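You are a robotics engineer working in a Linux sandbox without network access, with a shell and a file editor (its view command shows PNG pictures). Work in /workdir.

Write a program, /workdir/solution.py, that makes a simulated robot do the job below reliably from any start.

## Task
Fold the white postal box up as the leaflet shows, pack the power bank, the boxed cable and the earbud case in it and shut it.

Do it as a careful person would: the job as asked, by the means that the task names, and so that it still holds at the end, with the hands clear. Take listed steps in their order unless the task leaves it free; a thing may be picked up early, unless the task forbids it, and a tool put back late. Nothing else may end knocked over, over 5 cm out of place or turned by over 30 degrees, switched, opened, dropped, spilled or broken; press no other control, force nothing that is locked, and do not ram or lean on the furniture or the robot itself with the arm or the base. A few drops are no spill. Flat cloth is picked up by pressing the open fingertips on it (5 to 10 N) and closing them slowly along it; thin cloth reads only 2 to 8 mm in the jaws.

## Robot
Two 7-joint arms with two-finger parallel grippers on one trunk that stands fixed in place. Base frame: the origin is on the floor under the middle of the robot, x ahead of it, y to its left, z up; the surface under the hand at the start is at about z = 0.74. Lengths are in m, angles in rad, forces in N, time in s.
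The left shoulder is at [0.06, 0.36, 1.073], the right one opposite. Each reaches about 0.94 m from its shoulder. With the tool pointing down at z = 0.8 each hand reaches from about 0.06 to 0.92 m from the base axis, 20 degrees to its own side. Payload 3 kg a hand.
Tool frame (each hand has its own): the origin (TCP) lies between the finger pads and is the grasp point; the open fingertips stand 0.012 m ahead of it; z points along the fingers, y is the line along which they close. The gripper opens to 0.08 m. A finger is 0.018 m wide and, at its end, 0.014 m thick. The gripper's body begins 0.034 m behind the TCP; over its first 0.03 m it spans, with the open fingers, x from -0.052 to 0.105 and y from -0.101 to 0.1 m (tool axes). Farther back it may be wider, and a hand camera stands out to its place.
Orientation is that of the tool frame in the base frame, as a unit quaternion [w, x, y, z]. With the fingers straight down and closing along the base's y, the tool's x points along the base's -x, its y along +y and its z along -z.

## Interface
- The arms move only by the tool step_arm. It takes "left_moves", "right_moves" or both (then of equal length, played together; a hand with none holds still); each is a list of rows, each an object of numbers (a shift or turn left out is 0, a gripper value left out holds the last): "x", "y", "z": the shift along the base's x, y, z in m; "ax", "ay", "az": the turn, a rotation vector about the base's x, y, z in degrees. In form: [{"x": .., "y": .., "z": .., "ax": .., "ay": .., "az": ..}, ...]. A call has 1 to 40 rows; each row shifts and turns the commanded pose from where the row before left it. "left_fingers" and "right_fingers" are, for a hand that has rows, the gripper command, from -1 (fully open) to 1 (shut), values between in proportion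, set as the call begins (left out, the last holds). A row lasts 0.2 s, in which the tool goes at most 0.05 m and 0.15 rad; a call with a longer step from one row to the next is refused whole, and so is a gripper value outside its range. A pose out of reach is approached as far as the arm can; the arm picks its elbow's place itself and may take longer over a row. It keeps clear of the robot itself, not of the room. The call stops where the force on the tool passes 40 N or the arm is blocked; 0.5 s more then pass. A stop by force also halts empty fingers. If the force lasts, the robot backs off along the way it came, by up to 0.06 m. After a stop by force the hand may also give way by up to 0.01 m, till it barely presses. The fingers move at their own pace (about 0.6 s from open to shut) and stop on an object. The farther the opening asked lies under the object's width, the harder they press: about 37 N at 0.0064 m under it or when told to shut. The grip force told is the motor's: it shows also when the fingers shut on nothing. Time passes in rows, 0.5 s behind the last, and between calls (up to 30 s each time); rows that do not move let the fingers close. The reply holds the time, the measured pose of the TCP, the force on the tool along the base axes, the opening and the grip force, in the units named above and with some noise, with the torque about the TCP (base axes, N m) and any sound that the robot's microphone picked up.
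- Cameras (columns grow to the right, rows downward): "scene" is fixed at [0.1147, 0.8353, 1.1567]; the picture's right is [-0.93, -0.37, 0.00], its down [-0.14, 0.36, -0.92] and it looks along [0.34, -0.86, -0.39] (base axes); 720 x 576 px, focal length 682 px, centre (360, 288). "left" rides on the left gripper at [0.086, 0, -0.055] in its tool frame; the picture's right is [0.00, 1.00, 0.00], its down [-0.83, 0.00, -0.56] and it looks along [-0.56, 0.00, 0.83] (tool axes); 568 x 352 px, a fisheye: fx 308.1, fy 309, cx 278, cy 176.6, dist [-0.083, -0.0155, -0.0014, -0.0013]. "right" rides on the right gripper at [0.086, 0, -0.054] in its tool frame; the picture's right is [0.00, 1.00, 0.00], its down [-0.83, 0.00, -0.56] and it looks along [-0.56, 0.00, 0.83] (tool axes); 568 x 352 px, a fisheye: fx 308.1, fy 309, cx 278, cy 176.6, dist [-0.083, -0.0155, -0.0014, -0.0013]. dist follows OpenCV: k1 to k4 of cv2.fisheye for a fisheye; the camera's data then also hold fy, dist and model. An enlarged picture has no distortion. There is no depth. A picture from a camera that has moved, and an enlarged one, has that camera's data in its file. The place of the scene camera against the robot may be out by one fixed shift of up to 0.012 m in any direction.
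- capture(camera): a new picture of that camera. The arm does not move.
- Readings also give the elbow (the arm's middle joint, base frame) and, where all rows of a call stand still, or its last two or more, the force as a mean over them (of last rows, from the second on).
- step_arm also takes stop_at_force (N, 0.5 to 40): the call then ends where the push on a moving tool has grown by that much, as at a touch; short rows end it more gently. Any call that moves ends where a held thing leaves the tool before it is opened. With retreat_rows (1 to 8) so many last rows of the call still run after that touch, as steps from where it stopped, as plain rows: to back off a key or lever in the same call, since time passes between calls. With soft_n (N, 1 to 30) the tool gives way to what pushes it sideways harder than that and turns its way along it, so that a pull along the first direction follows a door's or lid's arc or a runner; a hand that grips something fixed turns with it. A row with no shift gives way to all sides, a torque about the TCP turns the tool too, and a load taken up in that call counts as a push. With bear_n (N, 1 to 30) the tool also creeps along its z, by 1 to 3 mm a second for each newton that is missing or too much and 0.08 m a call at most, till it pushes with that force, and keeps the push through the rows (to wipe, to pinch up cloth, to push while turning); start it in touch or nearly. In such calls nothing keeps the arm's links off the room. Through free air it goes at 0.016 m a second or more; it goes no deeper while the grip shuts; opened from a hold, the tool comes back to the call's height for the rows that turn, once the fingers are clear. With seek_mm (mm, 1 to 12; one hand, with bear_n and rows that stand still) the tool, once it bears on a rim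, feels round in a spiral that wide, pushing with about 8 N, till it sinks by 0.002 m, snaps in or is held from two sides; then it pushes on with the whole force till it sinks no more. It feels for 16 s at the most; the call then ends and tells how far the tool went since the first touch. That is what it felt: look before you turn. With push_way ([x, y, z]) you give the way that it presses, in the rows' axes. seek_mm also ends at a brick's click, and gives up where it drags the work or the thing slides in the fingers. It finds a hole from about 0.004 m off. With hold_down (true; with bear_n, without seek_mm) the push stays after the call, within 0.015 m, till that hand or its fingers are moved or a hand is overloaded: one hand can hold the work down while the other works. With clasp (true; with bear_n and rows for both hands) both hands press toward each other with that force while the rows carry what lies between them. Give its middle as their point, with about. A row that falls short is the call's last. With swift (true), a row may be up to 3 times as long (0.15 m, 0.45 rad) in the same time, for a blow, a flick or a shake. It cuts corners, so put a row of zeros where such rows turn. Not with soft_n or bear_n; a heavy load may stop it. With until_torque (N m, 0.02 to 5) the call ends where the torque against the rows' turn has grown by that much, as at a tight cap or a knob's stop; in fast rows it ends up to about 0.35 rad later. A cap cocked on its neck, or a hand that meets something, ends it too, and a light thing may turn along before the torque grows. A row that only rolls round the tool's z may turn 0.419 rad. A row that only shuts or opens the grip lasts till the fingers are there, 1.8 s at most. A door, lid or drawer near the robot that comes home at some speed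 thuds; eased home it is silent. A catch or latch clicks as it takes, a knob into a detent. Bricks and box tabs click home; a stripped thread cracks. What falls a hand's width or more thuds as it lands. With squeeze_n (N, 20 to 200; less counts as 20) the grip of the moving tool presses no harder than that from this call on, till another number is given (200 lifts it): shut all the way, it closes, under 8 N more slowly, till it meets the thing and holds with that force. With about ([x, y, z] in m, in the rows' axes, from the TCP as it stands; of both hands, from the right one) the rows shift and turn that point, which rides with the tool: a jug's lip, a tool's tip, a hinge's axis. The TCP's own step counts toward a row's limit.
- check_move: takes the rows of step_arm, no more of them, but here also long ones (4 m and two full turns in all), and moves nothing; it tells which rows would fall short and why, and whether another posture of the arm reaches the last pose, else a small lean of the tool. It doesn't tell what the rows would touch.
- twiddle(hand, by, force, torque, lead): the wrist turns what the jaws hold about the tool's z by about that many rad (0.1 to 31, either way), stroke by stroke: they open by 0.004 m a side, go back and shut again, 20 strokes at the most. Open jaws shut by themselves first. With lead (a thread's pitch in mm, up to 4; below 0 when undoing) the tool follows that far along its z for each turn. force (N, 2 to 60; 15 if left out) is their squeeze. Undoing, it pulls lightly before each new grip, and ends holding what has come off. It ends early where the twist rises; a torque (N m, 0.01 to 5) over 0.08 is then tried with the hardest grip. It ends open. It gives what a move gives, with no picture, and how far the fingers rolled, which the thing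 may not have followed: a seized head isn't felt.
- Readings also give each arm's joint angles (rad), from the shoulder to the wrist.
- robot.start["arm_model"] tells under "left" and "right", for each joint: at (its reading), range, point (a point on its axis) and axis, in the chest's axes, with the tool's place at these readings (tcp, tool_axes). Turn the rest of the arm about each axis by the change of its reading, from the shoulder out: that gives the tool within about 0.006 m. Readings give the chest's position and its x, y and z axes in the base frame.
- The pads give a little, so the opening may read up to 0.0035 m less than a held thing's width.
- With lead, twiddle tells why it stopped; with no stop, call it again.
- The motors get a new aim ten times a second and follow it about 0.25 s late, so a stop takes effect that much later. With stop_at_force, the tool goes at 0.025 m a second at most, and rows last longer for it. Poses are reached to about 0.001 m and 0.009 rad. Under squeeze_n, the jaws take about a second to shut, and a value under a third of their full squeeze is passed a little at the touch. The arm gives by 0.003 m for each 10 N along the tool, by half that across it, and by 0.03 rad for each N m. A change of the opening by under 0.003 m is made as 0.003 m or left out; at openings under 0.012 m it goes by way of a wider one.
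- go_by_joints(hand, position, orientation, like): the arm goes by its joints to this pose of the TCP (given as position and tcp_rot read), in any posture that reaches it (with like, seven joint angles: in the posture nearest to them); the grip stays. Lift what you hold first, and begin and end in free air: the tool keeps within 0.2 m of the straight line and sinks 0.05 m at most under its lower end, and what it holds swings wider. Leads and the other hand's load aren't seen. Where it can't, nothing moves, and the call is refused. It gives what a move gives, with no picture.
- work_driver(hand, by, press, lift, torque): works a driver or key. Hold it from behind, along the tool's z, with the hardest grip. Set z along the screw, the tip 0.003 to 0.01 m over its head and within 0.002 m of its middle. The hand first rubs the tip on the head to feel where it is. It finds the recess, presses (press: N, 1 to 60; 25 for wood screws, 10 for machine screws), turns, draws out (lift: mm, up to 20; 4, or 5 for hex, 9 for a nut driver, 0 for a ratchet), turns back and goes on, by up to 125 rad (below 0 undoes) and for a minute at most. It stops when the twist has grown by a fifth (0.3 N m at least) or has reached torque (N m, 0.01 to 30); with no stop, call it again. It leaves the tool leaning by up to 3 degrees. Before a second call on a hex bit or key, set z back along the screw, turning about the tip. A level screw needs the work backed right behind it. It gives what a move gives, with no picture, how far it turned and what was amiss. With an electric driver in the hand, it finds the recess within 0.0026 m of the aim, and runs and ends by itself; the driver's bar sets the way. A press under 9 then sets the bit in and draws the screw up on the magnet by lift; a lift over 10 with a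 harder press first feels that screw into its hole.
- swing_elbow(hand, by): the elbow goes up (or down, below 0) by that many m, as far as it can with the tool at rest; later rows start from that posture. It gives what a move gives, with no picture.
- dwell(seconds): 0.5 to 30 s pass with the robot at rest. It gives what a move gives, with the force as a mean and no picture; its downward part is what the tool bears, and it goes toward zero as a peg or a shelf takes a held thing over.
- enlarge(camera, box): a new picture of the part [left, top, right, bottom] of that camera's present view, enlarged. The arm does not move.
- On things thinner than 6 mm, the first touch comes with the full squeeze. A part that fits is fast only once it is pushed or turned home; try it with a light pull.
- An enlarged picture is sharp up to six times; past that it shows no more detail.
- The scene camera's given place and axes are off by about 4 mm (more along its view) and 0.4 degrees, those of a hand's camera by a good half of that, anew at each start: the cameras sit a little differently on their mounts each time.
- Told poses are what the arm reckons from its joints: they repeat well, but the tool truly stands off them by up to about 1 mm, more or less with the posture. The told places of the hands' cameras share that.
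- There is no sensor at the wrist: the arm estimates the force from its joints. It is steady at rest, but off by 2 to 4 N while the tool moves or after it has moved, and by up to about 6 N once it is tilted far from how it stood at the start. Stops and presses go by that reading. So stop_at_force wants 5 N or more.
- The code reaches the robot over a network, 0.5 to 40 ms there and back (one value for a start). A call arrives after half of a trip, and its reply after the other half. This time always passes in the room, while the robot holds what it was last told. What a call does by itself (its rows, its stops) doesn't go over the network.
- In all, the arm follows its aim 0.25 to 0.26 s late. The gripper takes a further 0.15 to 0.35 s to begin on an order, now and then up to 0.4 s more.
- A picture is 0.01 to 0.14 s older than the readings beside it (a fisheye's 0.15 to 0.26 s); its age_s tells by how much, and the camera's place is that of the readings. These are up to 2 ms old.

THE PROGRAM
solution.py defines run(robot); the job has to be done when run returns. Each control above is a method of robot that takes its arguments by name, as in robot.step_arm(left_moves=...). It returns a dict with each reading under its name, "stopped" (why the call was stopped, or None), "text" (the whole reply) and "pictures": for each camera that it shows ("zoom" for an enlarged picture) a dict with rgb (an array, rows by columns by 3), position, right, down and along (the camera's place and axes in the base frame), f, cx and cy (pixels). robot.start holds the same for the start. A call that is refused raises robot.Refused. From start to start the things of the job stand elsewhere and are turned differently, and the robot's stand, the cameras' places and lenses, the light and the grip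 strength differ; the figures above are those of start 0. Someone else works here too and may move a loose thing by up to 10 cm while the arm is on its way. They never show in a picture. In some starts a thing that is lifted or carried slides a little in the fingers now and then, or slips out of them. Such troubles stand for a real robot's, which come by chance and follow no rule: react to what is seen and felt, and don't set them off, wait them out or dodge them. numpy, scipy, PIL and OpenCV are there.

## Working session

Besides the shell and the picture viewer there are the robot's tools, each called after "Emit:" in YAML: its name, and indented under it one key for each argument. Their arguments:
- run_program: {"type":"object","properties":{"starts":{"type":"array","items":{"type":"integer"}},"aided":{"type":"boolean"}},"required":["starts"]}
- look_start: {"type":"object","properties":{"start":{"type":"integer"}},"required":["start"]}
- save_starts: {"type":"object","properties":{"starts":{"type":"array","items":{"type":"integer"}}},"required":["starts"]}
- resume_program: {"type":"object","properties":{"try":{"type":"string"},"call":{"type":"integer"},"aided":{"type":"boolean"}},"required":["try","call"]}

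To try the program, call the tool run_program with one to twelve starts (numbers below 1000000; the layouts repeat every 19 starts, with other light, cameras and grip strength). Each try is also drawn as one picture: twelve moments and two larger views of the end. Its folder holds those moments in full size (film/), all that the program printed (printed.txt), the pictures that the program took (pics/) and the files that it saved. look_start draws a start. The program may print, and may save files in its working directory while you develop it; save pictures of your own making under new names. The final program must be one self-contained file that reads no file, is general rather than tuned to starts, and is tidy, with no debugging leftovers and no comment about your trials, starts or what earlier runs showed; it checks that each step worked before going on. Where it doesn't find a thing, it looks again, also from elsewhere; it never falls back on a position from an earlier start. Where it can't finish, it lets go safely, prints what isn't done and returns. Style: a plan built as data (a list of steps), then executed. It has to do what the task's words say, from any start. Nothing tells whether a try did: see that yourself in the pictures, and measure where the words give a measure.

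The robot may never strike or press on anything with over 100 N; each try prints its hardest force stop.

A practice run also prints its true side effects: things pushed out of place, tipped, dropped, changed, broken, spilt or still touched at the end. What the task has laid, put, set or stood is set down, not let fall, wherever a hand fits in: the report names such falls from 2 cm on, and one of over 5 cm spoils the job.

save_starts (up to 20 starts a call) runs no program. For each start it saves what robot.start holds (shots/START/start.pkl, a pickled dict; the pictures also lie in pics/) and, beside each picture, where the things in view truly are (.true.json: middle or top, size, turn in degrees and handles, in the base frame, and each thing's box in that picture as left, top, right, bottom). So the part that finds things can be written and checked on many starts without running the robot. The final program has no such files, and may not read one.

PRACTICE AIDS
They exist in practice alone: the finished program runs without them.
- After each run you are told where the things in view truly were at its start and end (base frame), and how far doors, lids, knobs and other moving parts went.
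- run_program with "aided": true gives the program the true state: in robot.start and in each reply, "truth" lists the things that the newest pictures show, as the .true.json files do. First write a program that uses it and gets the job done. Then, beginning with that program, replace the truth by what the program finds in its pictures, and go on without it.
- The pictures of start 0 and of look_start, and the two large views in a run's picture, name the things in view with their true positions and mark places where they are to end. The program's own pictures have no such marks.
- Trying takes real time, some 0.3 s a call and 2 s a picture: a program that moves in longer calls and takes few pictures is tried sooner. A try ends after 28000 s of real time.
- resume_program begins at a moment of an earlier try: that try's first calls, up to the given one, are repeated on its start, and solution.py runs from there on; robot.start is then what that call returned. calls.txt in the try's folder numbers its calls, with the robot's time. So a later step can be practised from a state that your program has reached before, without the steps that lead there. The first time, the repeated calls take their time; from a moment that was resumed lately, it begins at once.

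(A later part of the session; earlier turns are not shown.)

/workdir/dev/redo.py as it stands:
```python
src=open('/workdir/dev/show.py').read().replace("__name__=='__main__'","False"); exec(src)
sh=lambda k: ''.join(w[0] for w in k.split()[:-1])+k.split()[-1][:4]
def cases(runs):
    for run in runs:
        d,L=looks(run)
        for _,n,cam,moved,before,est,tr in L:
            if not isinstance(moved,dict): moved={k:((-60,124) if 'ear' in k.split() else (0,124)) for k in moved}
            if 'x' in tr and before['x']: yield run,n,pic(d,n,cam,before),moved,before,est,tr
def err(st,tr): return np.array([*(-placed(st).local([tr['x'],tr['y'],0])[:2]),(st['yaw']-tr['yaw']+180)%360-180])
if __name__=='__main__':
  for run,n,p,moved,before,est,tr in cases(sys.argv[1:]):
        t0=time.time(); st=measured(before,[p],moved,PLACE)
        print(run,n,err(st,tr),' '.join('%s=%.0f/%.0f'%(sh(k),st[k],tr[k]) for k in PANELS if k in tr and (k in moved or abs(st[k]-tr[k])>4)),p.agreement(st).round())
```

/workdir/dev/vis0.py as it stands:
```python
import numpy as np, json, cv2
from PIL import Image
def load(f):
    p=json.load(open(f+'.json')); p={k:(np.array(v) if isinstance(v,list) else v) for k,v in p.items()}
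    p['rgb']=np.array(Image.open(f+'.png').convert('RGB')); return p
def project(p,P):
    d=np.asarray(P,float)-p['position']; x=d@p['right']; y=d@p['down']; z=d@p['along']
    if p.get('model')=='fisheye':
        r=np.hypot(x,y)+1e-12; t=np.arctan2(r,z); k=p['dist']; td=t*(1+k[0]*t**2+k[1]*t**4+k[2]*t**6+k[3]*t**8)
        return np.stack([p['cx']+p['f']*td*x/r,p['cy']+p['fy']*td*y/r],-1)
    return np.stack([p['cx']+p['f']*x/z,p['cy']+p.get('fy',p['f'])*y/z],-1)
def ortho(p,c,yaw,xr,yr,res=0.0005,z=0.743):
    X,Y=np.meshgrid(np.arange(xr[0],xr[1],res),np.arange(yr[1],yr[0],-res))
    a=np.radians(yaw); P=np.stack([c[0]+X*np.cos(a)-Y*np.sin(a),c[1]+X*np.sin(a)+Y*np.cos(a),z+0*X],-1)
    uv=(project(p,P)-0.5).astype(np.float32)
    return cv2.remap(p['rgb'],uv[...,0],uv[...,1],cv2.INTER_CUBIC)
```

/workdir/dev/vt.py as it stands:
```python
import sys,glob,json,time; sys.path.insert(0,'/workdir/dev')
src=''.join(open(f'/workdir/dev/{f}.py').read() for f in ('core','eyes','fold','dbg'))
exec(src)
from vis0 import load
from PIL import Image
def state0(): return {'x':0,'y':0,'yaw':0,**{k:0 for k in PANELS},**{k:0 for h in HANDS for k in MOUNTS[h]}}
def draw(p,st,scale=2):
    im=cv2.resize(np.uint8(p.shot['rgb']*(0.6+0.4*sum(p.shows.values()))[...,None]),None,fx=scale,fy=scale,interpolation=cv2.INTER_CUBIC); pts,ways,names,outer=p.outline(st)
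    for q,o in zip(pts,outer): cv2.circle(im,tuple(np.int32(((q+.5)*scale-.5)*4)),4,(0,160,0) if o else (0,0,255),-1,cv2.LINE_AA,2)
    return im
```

```bash
cd /workdir; sed -n 441,880p dev/fold.py
```

```text
        self.load = hand, name, foot, clearance

    def put(self, hand, name, foot, clearance, offset=None):
        """Carries the item with the fingertips at the height of `clearance`, and sets it down over `foot`.
        `offset` tells where along it the item has to be held for that."""
        def over(height):
            return foot[0] + [0, 0, (GRIP + height) / 1000], foot[1]

        length, width = ITEMS[name]
        place, rot = self.raised(self.arms.aim[hand], clearance)
        back = np.array([min(place[0], foot[0][0] + 0.06), *place[1:]])
        path = [self.raised(self.arms.aim[hand], LOW), (place + off_shoulder(place), rot), (back + off_shoulder(back), rot)]
        self.go(hand, [*path, self.raised(foot, clearance)], pace=20, spin=7, rest=2)
        require(self.in_jaws(hand, name), "the %s has slipped out" % name)
        if offset is not None:
            expected = length / 2 - (offset if hand == self.box.lid_hand else -offset)
            reach = sticking_out(self.state, self.picture(hand), name, self.arms.pose(hand))
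            require(abs(reach - expected) < 9, "the %s has slid by %.0f mm in the jaws" % (name, reach - expected))
        try:
            self.go(hand, [over(-2)], pace=5, stop_at_force=7)
        except Failed:
            require(self.arms.pose(hand)[0][2] < over(12)[0][2], "the %s doesn't reach the bottom" % name)
        self.load, self.items[name] = None, self.items[name]._replace(middle=foot[0][:2])
        self.arms.grip(hand, width + 7, squeeze_n=200)
        self.rise(hand, pace=20)
        self.go(hand, [self.raised(self.arms.aim[hand], 130)], jaws={hand: 80}, rest=2)
        self.look_at(hand, name)

    def in_box(self, name):
        return (np.abs(self.box.local((*self.items[name].middle, 0))[:2]) < (100, 75)).all()

    def packed(self, name):
        (x, y, _), item = BERTHS[name], self.items[name]
        off = self.box.local((*item.middle, 0))[:2] - (x, y)
        return abs(off[0]) < 9 and abs(off[1]) < 12 and abs(sin(item.angle - self.state["yaw"])) > cos(12)

    def pack(self, name):
        x, y, offset = BERTHS[name]
        self.clear_the_way()
        self.look(self.box.front_hand)
        hand, lean = self.approach(name, offset)
        require(not lean, "the %s lies too close to the shoulder" % name)
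        if not self.packed(name):
            self.pick(hand, name, 65)
            self.put(hand, name, self.box.pose((x, y + offset, 2 * HALF), 90 if hand == self.box.front_hand else -90), 65, offset)
        self.withdraw(hand)
        require(self.packed(name), "the %s isn't in its place" % name)

    # ------------------------------------------------------------ working a flap

    def meet_edge(self, hand, flap, length):
        """Feels for the table beside the flap's edge and slides the pad's corner lightly along it against that edge.
        Returns how far inside the edge the hand is then aimed."""
        self.go(hand, [flap.pose(length + 6, SAFE)], jaws={hand: flap.width}, rest=1)
        self.arms.reckon(hand)
        self.go(hand, [flap.pose(length + 5, 8)], pace=20)
        free = self.arms.force(hand)
        self.go(hand, [flap.pose(length + 4, -1.8)], pace=3)
        inset, level = 1.5, np.clip(flap.corner(self.arms.pose(hand))[1], -0.3, 1.7) - 1
        self.go(hand, [flap.pose(length + 4, level)])
        while inset < 16:
            self.go(hand, [flap.pose(length - inset, level)], pace=2)
            felt = self.arms.force(hand) - free
            lack = PUSH - felt @ flap.outward
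            if lack < 2:
                break
            inset, level = inset + min(0.4 * lack, 3), level + np.clip(0.2 * (felt[2] - 4), -0.8, 1.2)
        return inset

    def lift_flap(self, hand, flap, edges):
        """Pushes the pad against the flap's edge and takes it along `edges` by friction."""
        length, give, path = edges[0][0], 0.45 * PUSH, []
        inset = self.meet_edge(hand, flap, length)
        for along, up, slope in edges[1:]:
            deep, lead = give + min(slope / 6, 6), min(slope / 4, 4)
            path.append(flap.pose(along - deep * cos(slope) - lead * sin(slope) + give - inset,
                                  up - deep * sin(slope) + lead * cos(slope) - 0.5))
        self.go(hand, path, pace=6)
        self.go(hand, [flap.pose(length + 6, 0.7 * up)], pace=10)

    def strokes(self, name, least):
        """Calls for strokes, each from a fresh hold, till the panel's edge stays `least` mm over the table."""
        for stroke in range(3):
            if self.height(name) < least:
                self.holds.clear()
                yield stroke
        require(self.height(name) >= least, "the %s is lifted by only %.0f mm" % (name, self.height(name)))

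    def push_flap(self, hand, flap, length, last, dwell):
        """Pushes a flap that stands a little open on to `last` degrees and lets it come back."""
        def behind(a):
            if a <= 90:
                return flap.pose((length - 3) * cos(a) + HALF * sin(a), max(2.0, HALF + length * sin(a) - 8 - 6 * cos(a)))
            return flap.pose((length - 8) * cos(a) + HALF * sin(a), HALF + (length - 8) * sin(a) - HALF * cos(a))

        self.go(hand, [flap.pose(length + 8, SAFE)], jaws={hand: flap.width})
        self.go(hand, [flap.pose(length + 8, 20), flap.pose(length + 6, 3)], pace=15)
        self.go(hand, [behind(a) for a in steps(18, last, 7)], pace=7)
        if dwell:
            self.arms.wait(min(dwell * (1 + self.attempt), 30))
        self.go(hand, [behind(a) for a in steps(last, last / 2 - 12, 12)[1:]], pace=15)

    def check_angle(self, hand, name, least):
        self.look(hand)
        require(self.state[name] >= least, "the %s stands at only %.0f degrees" % (name, self.state[name]))

    # ------------------------------------------------------------ the folds

    def lift_side(self, side):
        hand, name = self.box.front_hand, SIDES[side] + "side"
        for _ in self.strokes(name, 8):
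            self.hold(self.box.lid_hand, (0, 28), -90, (0, 20), HOLD)
            flap = Flap(self.box, (101.6 * side, -32), (side, 0), 90, 22)
            self.unsure[name] = ANY_ANGLE
            self.go(hand, [self.in_lane(flap.pose(51, SAFE), -120)])
            self.lift_flap(hand, flap, [chain([45], [a]) for a in steps(0, 60, 2.5)])
            self.leave(hand, -120)
            self.look(hand)

    def fold_side(self, side):
        hand, name = self.box.front_hand, SIDES[side] + "side"
        self.lift_side(side)
        self.hold(self.box.lid_hand, (0, 45), -90, (0, 4), HOLD)
        flap = Flap(self.box, (101.6 * side, -52), (side, 0), 90, 20)
        self.unsure.update({name: ANY_ANGLE, **{SIDES[side] + ear: range(-38, 4) for ear in ("front ear", "back ear")}})
        self.go(hand, [self.in_lane(flap.pose(53, SAFE), -110)])
        self.push_flap(hand, flap, 45, 161, 15)
        self.leave(hand, -110)
        self.check_angle(hand, name, 82)

    def fold_ear(self, side, end):
        """end: -1 for a front ear, 1 for a back ear. The shut fingers lean away from the ear, so
        that they push it low down and don't tip the side that it hangs on."""
        hand, name = self.box.front_hand, SIDES[side] + ("front ear" if end < 0 else "back ear")

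        def behind(a, gap=0, z=11):
            off = 8.7 * abs(cos(a)) + 13 * abs(sin(a)) + HALF + gap
            inward, outward = 36 * sin(a) - off * cos(a), 36 * cos(a) + off * sin(a)
            lean = side * 6 * cos(a), end * 17 * max(sin(a), 0)
            return self.box.pose((side * (101.6 - inward), end * (73.1 + outward), z), 0, lean)

        if end < 0:
            self.hold(self.box.lid_hand, (0, 105), -90, (0, 4), 20)
        else:
            self.hold(self.box.lid_hand, (0, 250), -90, (0, 20), 22)
        self.unsure[name] = [*range(-60, -26), *range(10, 124)]      # splayed out as before, or pushed in
        self.go(hand, [self.in_lane(behind(-40, 4, 150), -150), behind(-40, 4, SAFE)], jaws={hand: 0})
        self.go(hand, [behind(-40, 4)], pace=25)
        self.go(hand, [behind(a) for a in steps(-40, 154, 10)], pace=9)
        self.arms.wait(6 * (1 + self.attempt))
        self.go(hand, [behind(a) for a in steps(154, 65, 15)[1:]], pace=15)
        self.check_angle(hand, name, 78)

    def lift_front(self):
        hand = self.box.front_hand
        for _ in self.strokes("front wall", 10):
            self.hold(self.box.lid_hand, (0, 45), -90, (0, 4), HOLD)
            flap = Flap(self.box, (-18, -76.6), (0, -1), 180, 22, 60)
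            self.unsure["inner wall"] = range(60)
            self.lift_flap(hand, flap, [chain(FRONT, (0, a, min(a, 16))) for a in steps(0, 28, 1.6)])
            self.look(hand)

    def raise_front(self):
        hand = self.box.front_hand

        def behind(angles, inset, tilt):
            along, up, slope = chain(FRONT, angles)
            steep = max(slope, 90 - tilt)
            along += HALF * sin(slope) - inset * cos(slope) - 9 * cos(steep)
            up += HALF - HALF * cos(slope) - inset * sin(slope) - 9 * sin(steep)
            return flap.pose(along, max(up, FINGER * sin(tilt)), tilt)

        self.lift_front()
        self.hold(self.box.lid_hand, (0, 45), -90, (0, 4), HOLD)
        flap = Flap(self.box, (0, -76.6), (0, -1), 0, 0, 45)
        self.unsure.update({"front wall": range(70), "inner wall": range(44)})
        self.go(hand, [flap.pose(103, SAFE, 6)], jaws={hand: 45})
        self.go(hand, [flap.pose(103, 10, 6)], pace=20)
        self.go(hand, [flap.pose(101, 1.5, 6)], pace=3)
        self.go(hand, [behind((0, 6, 5), 5, 6), behind((1, 11, 9), 6, 6), behind((3, 16, 14), 5, 12), behind((9, 19, 16), 3, 22),
                       behind((20, 19, 16), 1, 32), *(behind((a, 18, 15), 0, 35) for a in steps(28, 68, 8))], pace=6, spin=5)
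        self.arms.wait(4 * (1 + self.attempt))
        self.go(hand, [behind((a, 10, 5), -3, 35) for a in (60, 40, 20)], pace=15)
        self.look(hand)
        require(self.height("front wall") >= 53, "the front wall doesn't stay raised")

    def roll_front(self):
        if self.state["wall top"]:
            return
        if self.state["front wall"] < 80:
            self.press(self.box.lid_hand, (0, 62), -90, (0, 4), HOLD)
            self.unsure.update({"front wall": range(10, 94), "inner wall": range(184)})
            self.tip_inner_wall()
            self.curl_inner_wall()
        else:
            self.go(self.box.front_hand, [self.inner_tip(-43, z, 0, 60) for z in (SAFE, 12)], pace=15, jaws={self.box.front_hand: 60})
        self.lock_front()

    def inner_tip(self, y, z, tilt, width):
        """The front hand's pose with the inner fingertip there and the wrist tilted away from the box."""
        return self.box.pose((0, y, z), 0, (0, -tilt), (0, width / 2))

    def slide(self, *stations):
        for y, z, tilt, width in stations:
            self.insist(self.box.front_hand, self.inner_tip(y, z, tilt, width), pace=3, spin=3, jaws={self.box.front_hand: width})

    def tip_inner_wall(self):
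        """The inner finger pushes the front upright and tips the inner wall over the ears. Where the
        inner wall already hangs over that far, it is the outer finger that pushes."""
        hand, rest = self.box.front_hand, self.state["front wall"] + self.state["inner wall"]
        bent = max(rest - 77, 0) / 2

        def behind(wall, gap=0):
            along, up, slope = chain((*FRONT[:2], 14), (wall, 6 + bent, 24 + bent))
            off = HALF + gap + FINGER * max(0, sin(slope + 35))
            return self.inner_tip(-76.6 - along - off * sin(slope), max(HALF + up - off * cos(slope), 37), 35, 42)

        if rest < 128:
            path, width = [behind(30, 14), *map(behind, steps(36, 88, 6))], 42
        else:
            path, width = [self.inner_tip(y, z, 45, 80) for y, z in ((-86, 114), (-52, 80), (-26, 88))], 80
        self.go(hand, [self.in_lane(self.raised(path[0], 150), -200), self.in_lane(path[0], -200)], jaws={hand: width})
        self.go(hand, path[:1], pace=20)
        self.go(hand, path[1:], pace=7)
        self.slide(*([(-62, 62, 35, 42), (-56, 57, 35, 42)] if width == 42 else [(-40, 76, 45, 60)]))

    def curl_inner_wall(self):
        """The hand slides down over the wall, the inner finger close to its top so that both creases there give."""
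        self.slide((-45, 54, 35, 42), (-60, 55, 35, 34), (-59, 44, 32, 31), (-54, 35, 26, 31))
        self.go(self.box.lid_hand, [self.box.pose((0, y, z), -90, (0, 4)) for y, z in ((62, 16), (100, 30), (190, SAFE))], pace=15)
        self.slide((-50, 22, 8, 29), (-49.5, 11, -10, 29))

    def lock_front(self):
        """Squeezes the double wall at its foot, so that the tabs slide along the floor without
        jamming, and pushes it down till they click into their slots; if need be, again from higher up."""
        hand, self.arms.sounds = self.box.front_hand, ""
        self.slide((-44, 4, -8, 35), *((width - 80.5, 4, -5, width) for width in (27, 20, 13, 7)))
        for z, lean, width in ((4, 2, 7), (-3, 2, 7), (-9, 2, 7), (-9, -2, 7), (6, 0, 15), (15, 0, 15),
                               (14, 2, 6), (3, 2, 6), (-4, 2, 6), (-9, 2, 6), (-9, 5, 6), (-9, -2, 6)):
            if "click" not in self.arms.sounds:
                with suppress(Failed):
                    self.insist(hand, self.box.pose((0, -73.2 - 0.7 * lean, z), 0, (5, lean)), pace=2, spin=3, jaws={hand: width})
        require("click" in self.arms.sounds, "the tabs haven't clicked home")
        self.state, self.unsure = {**self.state, **LOCKED}, {}
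        self.arms.grip(hand, 20)
        self.look(hand)

    def lift_wing(self, side):
        hand, name = self.box.lid_hand, SIDES[side] + "wing"
        for _ in self.strokes(name, 7):
            self.hold(self.box.front_hand, (0, 178), 90, (0, -20), HOLD, 70)
            flap = Flap(self.box, (97 * side, 226), (side, 0), -90, 22)
            self.unsure[name] = ANY_ANGLE
            self.go(hand, [self.in_lane(flap.pose(43, SAFE), 290)])
            self.lift_flap(hand, flap, [chain([37], [a]) for a in steps(0, 60, 2.5)])
            self.leave(hand, 290)
            self.look(hand)

    def fold_wing(self, side):
        hand, name = self.box.lid_hand, SIDES[side] + "wing"
        self.lift_wing(side)
        self.hold(self.box.front_hand, (0, 178), 90, (0, -20), HOLD, 70)
        flap = Flap(self.box, (97 * side, 228), (side, 0), -90, 22)
        self.unsure[name] = ANY_ANGLE
        self.go(hand, [self.in_lane(flap.pose(45, SAFE), 290)])
        self.push_flap(hand, flap, 37, 160, 10)
        self.leave(hand, 290)
        self.check_angle(hand, name, 86)

    def lift_lid_flap(self):
        hand = self.box.lid_hand
        for _ in self.strokes("lid flap", 7):
            self.hold(self.box.front_hand, (-12, 170), 0, (-20, 0), HOLD, 70)
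            flap = Flap(self.box, (20, 264.6), (0, 1), -180, 22, 60)
            self.unsure["lid flap"] = range(50)
            self.go(hand, [self.in_lane(flap.pose(43, 150), 340)])
            self.lift_flap(hand, flap, [chain([37], [a]) for a in steps(0, 60, 2.5)])
            self.leave(hand, 340)
            self.look(hand)

    def fold_lid_flap(self):
        """The flap is left well short of upright: springing out against the wall, it will keep the lid shut."""
        hand = self.box.lid_hand
        if self.state["lid flap"] >= 57:
            return
        self.lift_lid_flap()
        self.hold(self.box.front_hand, (-12, 170), 0, (-20, 0), HOLD, 70)
        flap = Flap(self.box, (22, 264.6), (0, 1), -180, 22, 60)
        self.unsure["lid flap"] = ANY_ANGLE
        self.go(hand, [self.in_lane(flap.pose(45, 150), 340)])
        self.push_flap(hand, flap, 37, min(138 + 8 * self.attempt, 160), 0)
        self.leave(hand, 340)
        self.park(self.box.front_hand, -135, 90)
        self.state["lid flap"] = 65
        self.look_over_lid()
        require(self.state["lid flap"] >= 57, "the lid's flap stands at only %.0f degrees" % self.state["lid flap"])

    # ------------------------------------------------------------ shutting

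    def shut(self):
        if self.state["back wall"] + self.state["lid"] < 170:
            self.freshen()
            self.look(self.box.front_hand)
            self.steady_front()
            self.park(self.box.lid_hand, 330, -180)
            self.unsure.update({"back wall": range(94), "lid": range(98)})
            self.swing_lid(*self.raise_back())
            self.tuck_flap()
            self.rise(self.box.lid_hand, 230, pace=10)
            self.state["lid flap"] = 86
            self.look(self.box.front_hand)
        require(self.state["back wall"] + self.state["lid"] >= 170, "the lid doesn't stay shut")
        self.freshen()

    def steady_front(self):
        """The front hand bears on the front wall's top, leaning well back to let the lid's flap pass."""
        hand = self.box.front_hand
        self.go(hand, [self.box.pose((0, -78, z), 90, (0, -41)) for z in (SAFE, 56)], jaws={hand: 80})
        self.go(hand, [self.box.pose((0, -76.5, 40), 90, (0, -41))], pace=3)
        self.look_over_lid()

    def raise_back(self):
        """Lifts the lid by its flap and keeps it straight, so that it is the back wall's crease that gives.
        Returns the angles that the wall and the lid are left at."""
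        hand, wall, lid = self.box.lid_hand, self.state["back wall"], self.state["lid"]

        def on_flap(wall, lid, out=20):
            along, up, slope = chain((45, 143, out), (wall, lid, 68 - wall / 7))
            return self.box.pose((0, 76.6 + along, HALF + up), -180, (0, 90 - slope))

        if wall > 18:
            return wall, lid
        self.go(hand, [self.raised(on_flap(wall, lid, 60), 130), on_flap(wall, lid, 60)], jaws={hand: 24})
        self.go(hand, [on_flap(wall, lid)], pace=10)
        self.insist(hand, on_flap(wall, lid), jaws={hand: 0}, squeeze_n=20, rest=6)
        require(self.arms.opening(hand) > 0.5, "the lid's flap isn't in the jaws")
        self.go(hand, [on_flap(a, lid + min(a, 10)) for a in steps(wall, 58, 3)], pace=8, spin=4)
        self.arms.wait(6)
        self.go(hand, [on_flap(a, lid + a / 7) for a in steps(55, 27, 7)], pace=12, spin=4)
        self.insist(hand, self.arms.aim[hand], jaws={hand: 40}, squeeze_n=200)
        self.go(hand, [on_flap(27, lid + 4, 60)], pace=15)
        return 25, lid

    def swing_lid(self, wall, lid):
        """The outer finger swings the lid over till the wings are in, then slides back behind the back wall,
        which leaves the lid under the inner finger."""
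        hand, flap = self.box.lid_hand, Flap(self.box, (0, 76.6), (0, 1), -180, 0)

        def behind(wall, lid, inset, tilt, gap=0):
            along, up, slope = chain((45, 143), (wall, lid))
            steep = max(slope, 90 - tilt)
            return flap.pose(along - inset * cos(steep) + (HALF + gap) * sin(steep),
                             HALF + up - inset * sin(steep) - (HALF + gap) * cos(steep), tilt)

        start = behind(wall, lid, 11, 38, 22)
        self.go(hand, [self.raised(self.arms.aim[hand], 230), self.raised(start, 230), start], jaws={hand: 80})
        path = [behind(wall, lid, 11, 38)]
        path += [behind(a, 5 + a / 5, 11 + a / 15, 35) for a in steps(24, 90, 6) if 5 + 1.2 * a > wall + lid]
        path += [behind(90, a, 17, a + 2) for a in steps(32, 44, 6) if a == 44 or a + 90 > wall + lid]
        path += [behind(90, 45, 80, 47, 2), behind(90, 45, 143, 47, 2)]
        self.go(hand, [*path, flap.pose(11, 48, 47), flap.pose(10, 39, 48), flap.pose(1.4, 39, 48)], pace=8, spin=4)

    def tuck_flap(self):
        """The sides of the front hand's fingers lead the flap's edge in over the front wall, and the lid is pressed home."""
        hand, other = self.box.front_hand, self.box.lid_hand
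        brace = Flap(self.box, (0, 76.6), (0, 1), -180, 0)

        def edge(y, z):
            return self.box.pose((0, y, z), 90, (0, -22), (0, 8.5))

        self.go(hand, [self.box.pose((0, y, 56), 90, (0, -41)) for y in (-84, -125)], pace=10)
        self.go(other, [brace.pose(1.4, 35, 28)], pace=4, spin=3)
        self.go(hand, [edge(-108, 66)], pace=10)
        self.go(hand, [edge(-88, 65), edge(-76, 59), edge(-61, 56)], pace=3)
        self.arms.move({hand: [edge(-62, 56), edge(-66, 56)], other: [brace.pose(1.4, 33, 18)]}, pace=1.5, spin=2)
        self.go(hand, [edge(-90, 60), edge(-130, 90)], pace=10)
        self.go(other, [brace.pose(1.4, 34, 9)], pace=2, spin=2)
        self.arms.wait(min(10 * (1 + self.attempt), 30))


# ---------------------------------------------------------------- the plan

PLAN = [
    ("find the things", Job.survey),
    ("make room for the work on the front", Job.make_room, ON_FRONT),
    ("lay the blank square", Job.square_up, 7),
    ("lift the far side", Job.lift_side, 1),
    ("lift the near side", Job.lift_side, -1),
    ("fold the far side up", Job.fold_side, 1),
    ("fold the near side up", Job.fold_side, -1),
    ("raise the elbow at the front", Job.freshen, ELBOW_OUT, ELBOW_UP),
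    ("fold the far front ear in", Job.fold_ear, 1, -1),
    ("fold the near front ear in", Job.fold_ear, -1, -1),
    ("lift the front", Job.lift_front),
    ("raise the front wall", Job.raise_front),
    ("roll the inner wall in", Job.roll_front),
    ("make room for the work on the back", Job.make_room, ON_BACK),
    ("lay the box square", Job.square_up, 25),
    ("fold the far back ear in", Job.fold_ear, 1, 1),
    ("fold the near back ear in", Job.fold_ear, -1, 1),
    ("make room for the work on the lid", Job.make_room, ON_LID),
    ("lay the box square again", Job.square_up, 20),
    ("turn both elbows out", Job.freshen, ELBOW_OUT, ELBOW_OUT),
    ("lift the far wing", Job.lift_wing, 1),
    ("fold the far wing up", Job.fold_wing, 1),
    ("raise the elbow at the lid", Job.freshen, ELBOW_UP, ELBOW_OUT),
    ("lift the near wing", Job.lift_wing, -1),
    ("fold the near wing up", Job.fold_wing, -1),
    ("turn both elbows out again", Job.freshen, ELBOW_OUT, ELBOW_OUT),
    ("lift the lid's flap", Job.lift_lid_flap),
    ("fold the lid's flap up", Job.fold_lid_flap),
    *(("pack the " + name, Job.pack, name) for name in ITEMS),
    ("shut the lid", Job.shut),
]
TRIES = 5


def carry_out(job, move, arguments):
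    """Does one step; after a mishap it takes stock and tries again. Tells whether the step worked."""
    for job.attempt in range(TRIES):
        try:
            if job.attempt:
                job.take_stock()
            move(job, *arguments)
            return True
        except (Failed, job.robot.Refused) as trouble:
            print("  %s" % trouble)
    return False


def run(robot):
    job = Job(robot)
    for number, (title, move, *arguments) in enumerate(PLAN):
        print(title)
        if not carry_out(job, move, arguments):
            with suppress(Failed, robot.Refused):
                job.let_go()
            print("Not done: " + "; ".join(step[0] for step in PLAN[number:]))
            return
    print("The box is packed and shut.")
```

```bash
cd /workdir; cat dev/log.py dev/dbg.py dev/show.py dev/ed.py
```

```text
# ---- debugging wrapper
import pickle as _pk
CFG=dict(first=0,last=99,truth=False,state=None)
_STEP=[0]; _OUT=[]; _pr=print
def print(*a,**k):
    if k: return _pr(*a,**k)
    _pr('[%d]'%_STEP[0],*[str(x).strip()[:110] for x in a]); log('   PRINT',*a)
_LOG=open('log.txt','w'); _REC=[]
def _name(k,m):
    k=k[17:]
    for w,s in (('right ',1),('left ',-1)):
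        if k.startswith(w): return SIDES[s*m]+k[len(w):].replace('lid wing','wing')
    return k
def _short(k): return ''.join(w[0] for w in k.split()[:-1])+k.split()[-1][:4]
def log(*a): print(*a,file=_LOG,flush=True)
class Spy:
    def __init__(s,robot):
        s.r=robot; s.start=robot.start; s.Refused=robot.Refused; s.n=CFG.get('call',0); s.T={}; s.job=None; s.fresh={}
    def __getattr__(s,k):
        def f(**kw):
            cmd={h:s.job.arms.aim[h][0]+sum(np.array([m['x'],m['y'],m['z']]) for m in kw[h+'_moves']) for h in HANDS if h+'_moves' in kw}
            if k=='go_by_joints': cmd={kw['hand']:np.array(kw['position'])}
            try: r=getattr(s.r,k)(**kw); s.n+=1
            except s.Refused as e: print('REFUSED',k,e); raise
            if k in('capture','enlarge'):
                for t in r.get('truth',[]): s.T[t['name']]=t; s.fresh[t['name']]=t
                if kw['camera']!='scene': s.pic=(s.n,kw['camera']); _REC.append(('pic',s.n,kw['camera'],r.get('truth'),{h:s.job.arms.pose(h) for h in HANDS}))
            else:
                s.fresh={}; b=s.job.box; o=[]
                for h in HANDS:
                    w,x,y,z=r[h+'_tcp_rot']; R=Rotation.from_quat([x,y,z,w]).as_matrix(); F=np.array(r[h+'_force'])@b.axes
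                    if h+'_moves' in kw or kw.get('hand')==h or abs(F).max()>6:
                        o.append('%s%s %s F%s o%.0f'%('*'*(h+'_moves' in kw or kw.get('hand')==h),'L' if h==b.lid_hand else 'W',b.local(np.array(r[h+'_position'])+R[:,2]*.012),np.round(F).astype(int),1000*r[h+'_opening'])+(' d%s'%(1000*(r[h+'_position']-cmd[h])@b.axes) if h in cmd and abs(F).max()<4 and 1000*np.linalg.norm(r[h+'_position']-cmd[h])>1.5 else ''))
                log('%d t%.0f'%(s.n,r['clock']),k[:4],*o,(r['stopped'] or '')[11:75],r.get('heard',''),*['e%d j%.1f'%(100*abs(r[h+'_elbow'][1]),r[h+'_joint angles'][5]) for h in HANDS])
                if r.get('heard'): print('    heard',r['heard'])
            return r
        return f
def true_state(j):
    T=j.robot.fresh
    if not T: return None
    if sum('postal box ' in k for k in T)<14 or 'white postal box' not in T: j.robot.capture(camera='scene')
    st={}
    if 'white postal box' in T:
        b=true_frame(T); st={'x':b.x,'y':b.y,'yaw':b.yaw}
    st.update({_name(k,j.box.mirror):t['now'] for k,t in T.items() if 'now' in t})
    return st
def compare(j,tag,before,moved=()):
    pic=j.robot.pic; tr=true_state(j); st=j.state
    if tr is None: _OUT.extend('%s=%.0f'%(_short(k),st[k]) for k in moved); return
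    _REC.append(('look',*pic,moved,before,dict(st),tr)); _pk.dump(_REC,open('rec.pkl','wb'))
    e=np.array([*j.box.local([tr['x'],tr['y'],0])[:2]*-1,(st['yaw']-tr['yaw']+180)%360-180]) if 'x' in tr else None
    s=' '.join('%s=%.0f/%.0f'%(_short(k),st[k],tr[k]) for k in PANELS if k in tr and (k in moved or abs(st[k]-tr[k])>5))+''.join(' %s=%.0f/?'%(_short(k),st[k]) for k in moved if k not in tr)
    if tag[0]=='M' or e is None or abs(e[:2]).max()>3.5 or abs(e[2])>0.8: print(tag,pic[0],e,s)
    elif moved: _OUT.append(' '.join('%s=%.0f/%s'%(_short(k),st[k],'%.0f'%tr[k] if k in tr else '?') for k in moved if k==list(moved)[0] or 'ear' not in k.split()))
    log('   LOOK',pic,e,s,'| x %.4f y %.4f yaw %.2f'%(st['x'],st['y'],st['yaw']))
    if CFG['truth']: st.update(tr)
_bel=Job.believe
def believe(j,guess,pictures):
    before=dict(guess); moved=dict(j.unsure); ok=False
    try: _bel(j,guess,pictures); ok=True
    finally:
        compare(j,('look' if ok else 'MISFIT')+(' x%d'%len(pictures))*(len(pictures)>1),before,moved); log('   AGREE',sum(p.agreement(j.state) for p in pictures)/len(pictures))
Job.believe=believe
_so=sticking_out
def sticking_out(*a):
    r=_so(*a); log('   STICK',r); return r
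_fi=find_item
def find_item(state,picture,name,within,*a):
    r=_fi(state,picture,name,within,*a); t=_SPY.fresh.get(name)
    if r and t: log('   ITEM',name,1000*(r.middle-t['centre'][:2]),'%.0f doubt %.1f'%((r.angle-t['yaw']+90)%180-90,r.doubt))
    return r
def _save(job,n):
    _pk.dump({**{k:v for k,v in job.__dict__.items() if k not in('robot','arms')},'items':{k:tuple(v) for k,v in job.items.items()},'aim':job.arms.aim,'call':job.robot.n},open('st%d.pkl'%n,'wb'))
def run(robot):
    global _SPY
    _SPY=spy=Spy(robot); job=spy.job=Job(spy)
    if CFG['state']:
        import base64,zlib; d=_pk.loads(zlib.decompress(base64.b64decode(CFG['state'])))
        job.arms.aim=d.pop('aim'); spy.n=d.pop('call'); job.__dict__.update(d); job.items={k:Place(*v) for k,v in job.items.items()}
    for number,(title,move,*arguments) in enumerate(PLAN):
        if not CFG['first']<=number<=CFG['last']: continue
        _STEP[0]=number; log('=====',number,title,'call',spy.n)
        _save(job,number)
        if not carry_out(job,getattr(Job,move.__name__),arguments):
            with suppress(Failed,robot.Refused): job.let_go()
            _pr(*_OUT); print('NOT DONE'); return
    _pr(*_OUT); print('END call',spy.n,'t=%.0f'%job.arms.last['clock'])
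    _save(job,CFG['last']+1)

# ---- debugging helpers
HIDE=[]
np.set_printoptions(precision=1, suppress=True, linewidth=200)
PIV={'inner wall':(0,-.1285),'wall top':(0,-.1216),'front wall':(0,-.0766),'right front ear':(.1247,-.0731),'left front ear':(-.1247,-.0731),'right lid wing':(.097,.1933),'left lid wing':(-.097,.1933),'right back ear':(.1247,.0731),'left back ear':(-.1247,.0731),'right side':(.1016,0),'left side':(-.1016,0),'lid':(0,.1216),'lid flap':(0,.2646),'back wall':(0,.0766)}
def true_frame(th):
    A=[(0,0)];Bq=[th['white postal box']['centre'][:2]]
    for k,v in PIV.items():
        t=th.get('white postal box '+k)
        if t and t['pivot'][2]<0.7435: A.append(v);Bq.append(t['pivot'][:2])
    if len(A)<4: return Frame(*Bq[0],th['white postal box']['yaw'])
    A=np.array(A);Bq=np.array(Bq);a=A-A.mean(0);b=Bq-Bq.mean(0)
    yaw=np.degrees(np.arctan2((a[:,0]*b[:,1]-a[:,1]*b[:,0]).sum(),(a*b).sum()))
    return Frame(*(Bq.mean(0)-turn('z',yaw)[:2,:2]@A.mean(0)),yaw)
def peek(job,tag='',cams=('scene',)):
    T={}
    for c in cams:
        if c=='zoom':
            sc=job.robot.start['pictures']['scene'] if 'scene' in job.robot.start.get('pictures',{}) else job.robot.capture(camera='scene')['pictures']['scene']
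            d=job.box.world([0,20,30])-sc['position']; z=d@sc['along']; u,v=sc['cx']+sc['f']*(d@sc['right'])/z, sc['cy']+sc['f']*(d@sc['down'])/z; w=sc['f']*0.2/z
            r=job.robot.enlarge(camera='scene',box=[max(0,int(u-w)),max(0,int(v-w*.8)),min(720,int(u+w)),min(576,int(v+w*.8))])
        else: r=job.robot.capture(camera=c)
        for t in r.get('truth',[]): T[t['name']]=t
    bx=T.get('white postal box')
    ab=lambda k:''.join(w[0] if i<len(k.split())-1 else w[:4] for i,w in enumerate(k.split()))
    print('  ##',tag,'t=%.0f'%job.arms.last['clock'],bx and (job.box.local(bx['centre']),bx['yaw'],bx['tilt']),' '.join('%s=%.0f'%(ab(k[17:]),t['now']) for k,t in T.items() if 'now' in t and abs(t['now'])>1 and not any(w in k for w in HIDE)))
    return T
def tell(job,hand,tag=''):
    a=job.arms; tip=lambda p:job.box.local(p[0]+p[1][:,2]*0.012)
    print('   ',tag,hand[0],tip(a.pose(hand)),'err',tip(a.pose(hand))-tip(a.aim[hand]),'F',a.force(hand)@job.box.axes,'o=%.1f'%a.opening(hand),*[(k,v) for k,v in a.last.items() if 'sound' in k or 'hear' in k or 'micro' in k])
def resync(job,hands=HANDS,dz=0.03):
    a=job.arms; a.last=job.robot.step_arm(**{h+'_moves':[{'z':dz/3}]*3+[{}]*2 for h in hands})
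    a.aim.update({h:a.pose(h) for h in hands})
def swiv(job):
    o=[]
    for h in HANDS:
        sg=1 if h=='left' else -1; sh=np.array([.06,.36*sg,1.073]); p,r=job.arms.pose(h); u=p-0.21*r[:,2]-sh; u/=np.linalg.norm(u)
        e=np.array(job.arms.last[h+'_elbow'])-sh; up=np.array([0,0,1.])-u*u[2]; up/=np.linalg.norm(up)
        o.append(round(float(np.degrees(np.arctan2(e@np.cross(up,u)*sg,e@up)))))
    return o
def pad(job,hand,flap,tag=''):
    a=job.arms; p0,r0=flap.pose(0,0); c=r0.T@(flap.box.world((*flap.hinge,0))-p0)
    def at(p):
        q=flap.box.local(p[0]+p[1]@c); return np.array([(q[:2]-flap.hinge)@flap.out,q[2]])
    f=a.force(hand)@flap.box.axes; z=a.pose(hand)[1][:,2]@flap.box.axes
    print('   ',tag,'pad',at(a.pose(hand)),'cmd',at(a.aim[hand]),'tilt %.1f'%-np.degrees(np.arcsin(z[:2]@flap.out)),'F',np.array([f[:2]@flap.out,f[2]]),swiv(job))
exec(open('/workdir/dev/vt.py').read())
import pickle
def looks(run):
    d=(glob.glob(f'/workdir/runs/{run}') or sorted(glob.glob(f'/workdir/runs/{run}*')))[-1]; R=pickle.load(open(d+'/rec.pkl','rb'))
    fs=sorted([f[:-4] for f in glob.glob(d+'/pics/*.png') if 'scene' not in f and '/000_' not in f],key=lambda f:int(f.split('/')[-1].split('_')[0]))
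    for r,f in zip([r for r in R if r[0]=='pic'],fs): FILES[d,r[1]]=f; TRUTH[d,r[1]]=r[3]; POSES[d,r[1]]=r[4] if len(r)>4 else None; assert f.endswith(r[2])
    return d,[r for r in R if r[0]=='look']
FILES={}; POSES={}; TRUTH={}
def pic(d,n,cam=None,st=None):
    f=FILES[d,n]; h=f.split('_')[-1]; P=POSES[d,n]
    if not P: return Picture(h,load(f),state0(),[])
    class A: pose=staticmethod(lambda k:P[k]); opening=staticmethod(lambda k:80)
    class R: capture=staticmethod(lambda camera:{'pictures':{camera:load(f)}})
    j=Job.__new__(Job); j.arms=A; j.robot=R; j.state=st or state0(); return j.picture(h)
if __name__=='__main__':
    d,L=looks(sys.argv[1]); ims=[]; mode=sys.argv[2]; sc=1.4
    for _,n,cam,moved,before,est,tr in L:
        if str(n) in sys.argv[3:]:
            p=pic(d,n,cam); im=draw(p,est if mode=='e' else {**est,**tr},sc) if mode!='r' else cv2.resize(p.shot['rgb'],None,fx=sc,fy=sc,interpolation=cv2.INTER_CUBIC)
            cv2.putText(im,str(n),(5,20),0,0.7,(255,255,0),2); ims.append(im)
    if len(ims)%2: ims.append(ims[0]*0)
    Image.fromarray(np.vstack([np.hstack(ims[i:i+2]) for i in range(0,len(ims),2)])).save('/workdir/pics/t.png')
class Ed:
    def __init__(s,n): s.p='/workdir/dev/%s.py'%n; s.t=open(s.p).read()
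    def rep(s,a,b,n=1):
        assert s.t.count(a)==n,(a,s.t.count(a)); s.t=s.t.replace(a,b); s.save()
    def between(s,a,b,new):
        i=s.t.index(a); j=s.t.index(b,i) if b else len(s.t); s.t=s.t[:i]+new+s.t[j:]; s.save()
    def save(s): open(s.p,'w').write(s.t)
c,e,f,l=Ed('core'),Ed('eyes'),Ed('fold'),Ed('log')
```

```bash
cd /workdir; ls runs | tail -8; grep -n "LOOK" runs/128_start10/log.txt | tail -22 | cut -c1-170; python3 dev/show.py 128_start10 e 469 492 515 558
```

```text
127_start5
127_start7
128_start10
128_start12
128_start13
128_start15
128_start3
128_start9
418:   LOOK (387, 'right') [0.5 0.1 0. ] fwing=91/92 | x 0.5199 y 0.0585 yaw 177.52
433:   LOOK (400, 'right') [ 0.1 -0.1  0.1]  | x 0.5194 y 0.0595 yaw 177.65
448:   LOOK (415, 'right') [ 0.1 -0.3  0.1] nwing=15/14 | x 0.5187 y 0.0626 yaw 179.81
460:   LOOK (426, 'right') [ 0.3  1.1 -0. ] nwing=95/95 | x 0.5188 y 0.0612 yaw 179.60
474:   LOOK (438, 'right') [ 0.3 -0.2  0.1]  | x 0.5170 y 0.0625 yaw 179.56
490:   LOOK (454, 'right') [-0.6  0.2  0.2] lflap=21/22 | x 0.5157 y 0.0643 yaw 180.11
504:   LOOK (467, 'right') [0.  0.1 0.1] lflap=67/67 | x 0.5157 y 0.0642 yaw 179.85
508:   LOOK (469, 'left') [ 0.8 -6.5 -0.1]  | x 0.5165 y 0.0708 yaw 179.72
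533:   LOOK (492, 'left') [ 0.8 -7.5 -0.1]  | x 0.5166 y 0.0717 yaw 179.72
558:   LOOK (515, 'left') [  0.6 -28.    0. ]  | x 0.5141 y 0.0919 yaw 179.58
604:   LOOK (551, 'right') [-0.6 -1.6  0.2]  | x 0.5131 y 0.0660 yaw 179.75
611:   LOOK (558, 'right') [  0.5 -12.5  -0. ]  | x 0.5143 y 0.0769 yaw 179.59
615:   LOOK (561, 'left') [  0.5 -29.    0.1]  | x 0.5143 y 0.0934 yaw 179.66
661:   LOOK (597, 'right') [-0.8 -1.1  0.1]  | x 0.5133 y 0.0664 yaw 180.05
668:   LOOK (604, 'right') [  0.4 -12.9  -0.1]  | x 0.5146 y 0.0782 yaw 179.83
672:   LOOK (607, 'left') [  0.3 -29.3  -0.1]  | x 0.5145 y 0.0946 yaw 179.91
718:   LOOK (643, 'right') [-0.9 -1.9 -0. ]  | x 0.5133 y 0.0673 yaw 179.96
725:   LOOK (650, 'right') [  0.9 -12.8  -0.2]  | x 0.5151 y 0.0780 yaw 179.80
748:   LOOK (672, 'left') [  0.8 -29.1   0. ]  | x 0.5150 y 0.0944 yaw 179.99
794:   LOOK (708, 'right') [-0.5 -1.8  0.1]  | x 0.5136 y 0.0671 yaw 180.08
801:   LOOK (715, 'right') [  1.2 -13.    0. ]  | x 0.5154 y 0.0783 yaw 179.98
805:   LOOK (718, 'left') [  0.9 -29.4   0.1]  | x 0.5151 y 0.0946 yaw 180.07
```

View /workdir/pics/t.png

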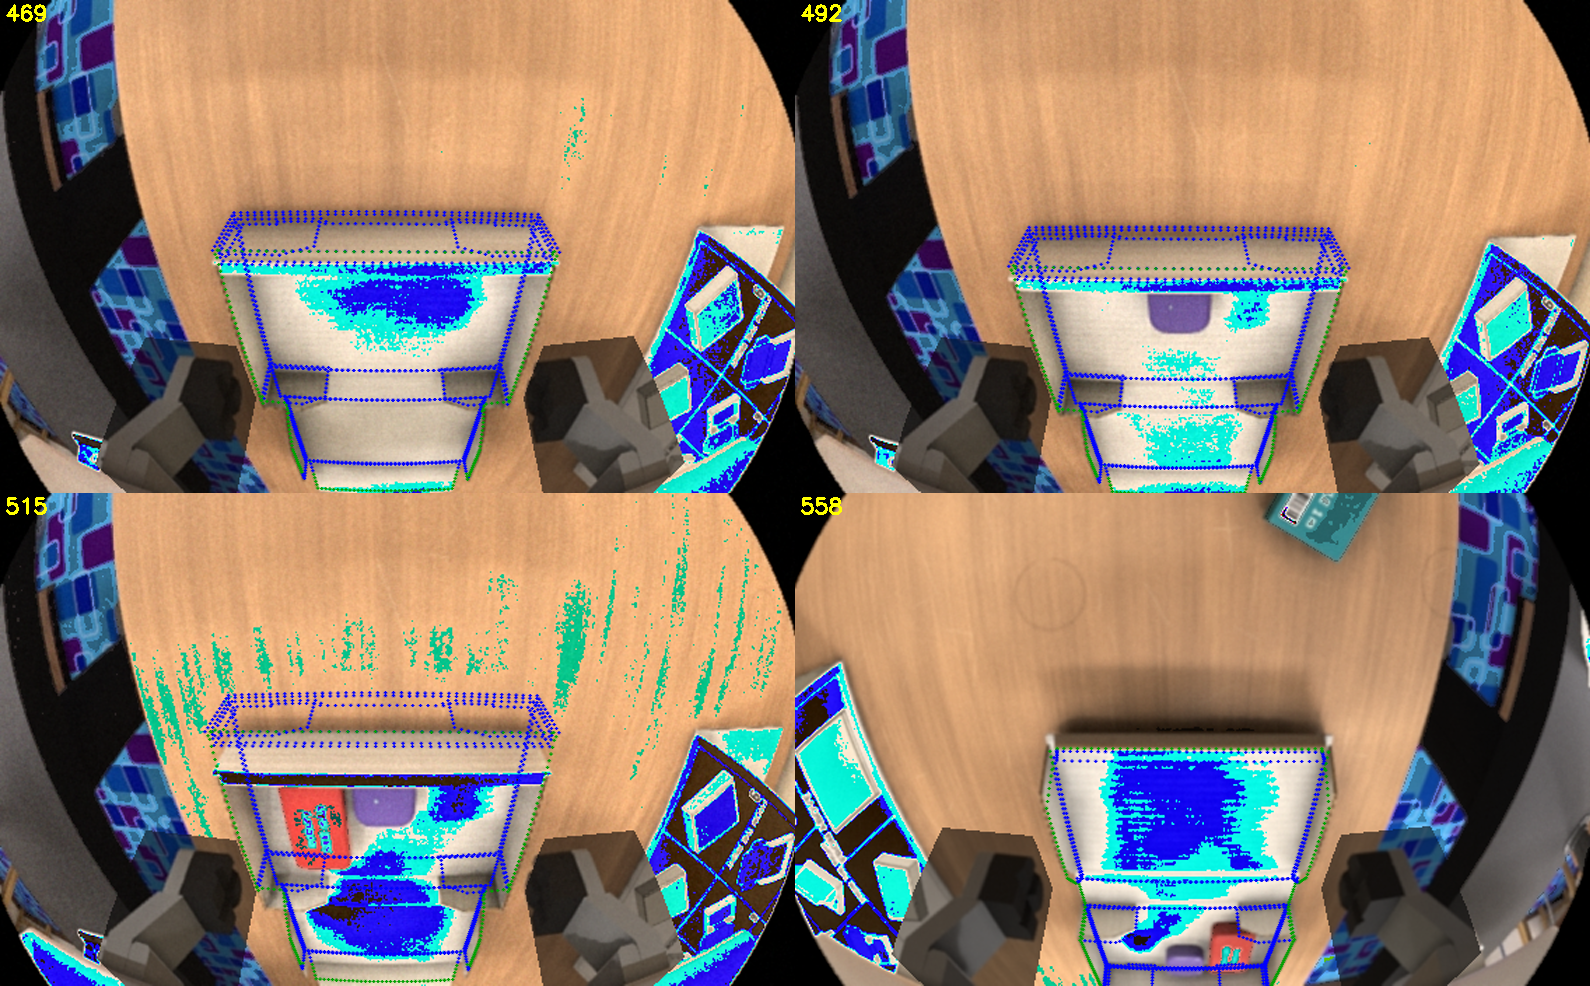

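```bash
cd /workdir; cat dev/vt.py; cat dev/redo3.py; ls runs/*/rec.pkl | wc -l; ls runs/*/rec.pkl | sed 's#runs/##; s#/rec.pkl##' | sort -n | tail -70 | tr '\n' ' '; nproc; df -h /workdir | tail -1
```

```text
import sys,glob,json,time; sys.path.insert(0,'/workdir/dev')
src=''.join(open(f'/workdir/dev/{f}.py').read() for f in ('core','eyes','fold','dbg'))
exec(src)
from vis0 import load
from PIL import Image
def state0(): return {'x':0,'y':0,'yaw':0,**{k:0 for k in PANELS},**{k:0 for h in HANDS for k in MOUNTS[h]}}
def draw(p,st,scale=2):
    im=cv2.resize(np.uint8(p.shot['rgb']*(0.6+0.4*sum(p.shows.values()))[...,None]),None,fx=scale,fy=scale,interpolation=cv2.INTER_CUBIC); pts,ways,names,outer=p.outline(st)
    for q,o in zip(pts,outer): cv2.circle(im,tuple(np.int32(((q+.5)*scale-.5)*4)),4,(0,160,0) if o else (0,0,255),-1,cv2.LINE_AA,2)
    return im
exec(open('/workdir/dev/redo.py').read().split('if __name__==')[0])
for run in sys.argv[1:]:
    prev=None; o=[]
    for _,n,p,moved,before,est,tr in cases([run]):
        if not moved: prev=est,tr; continue
        if not prev or len(moved)==2 and 'lid' in moved or 'inner wall' in moved and moved['inner wall'][1]==120: break
        before={**before,**{k:prev[0][k] for k in ('x','y','yaw')}}
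        if 'front wall' in moved: moved={'front wall': (0, 70), 'inner wall': (0, 44)}
        st=measured(before,[p],moved,True); k=list(moved)[0]; mv=err({**est,**prev[1]},tr)
        o.append('%s %.0f(%.0f)/%.0f'%(sh(k),st[k],est[k],tr.get(k,-99))+(' mv%s'%mv if abs(mv[:2]).max()>1.5 else '')+(' e%s'%err(st,tr) if abs(err(st,tr)[:2]).max()>2.5 else ''))
    print(run,'; '.join(o))
93
089_start1 089_start14 089_start3 089_start6 089_start9 090_start14 092_start14 093_start14 094_start14 095_start3 096_start3 097_start3 098_start3 102_start0 102_start14 102_start6 102_start9 103_start14 107_start6 108_start0 108_start14 108_start8 108_start9 110_start14 111_start11 111_start4 111_start8 111_start9 112_start9 113_start1 113_start7 114_start1 114_start2 114_start3 114_start5 114_start7 114_start9 115_start2 116_start2 117_start2 117_start7 118_start2 121_start2 122_start10 122_start11 122_start3 122_start4 122_start8 122_start9 123_start10 123_start3 123_start4 124_start3 124_start4 125_start3 125_start8 125_start9 126_start10 126_start2 126_start4 127_start12 127_start2 127_start5 127_start7 128_start10 128_start12 128_start13 128_start15 128_start3 128_start9 2
/dev/vda        252G  6.1G   76G   8% /
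```

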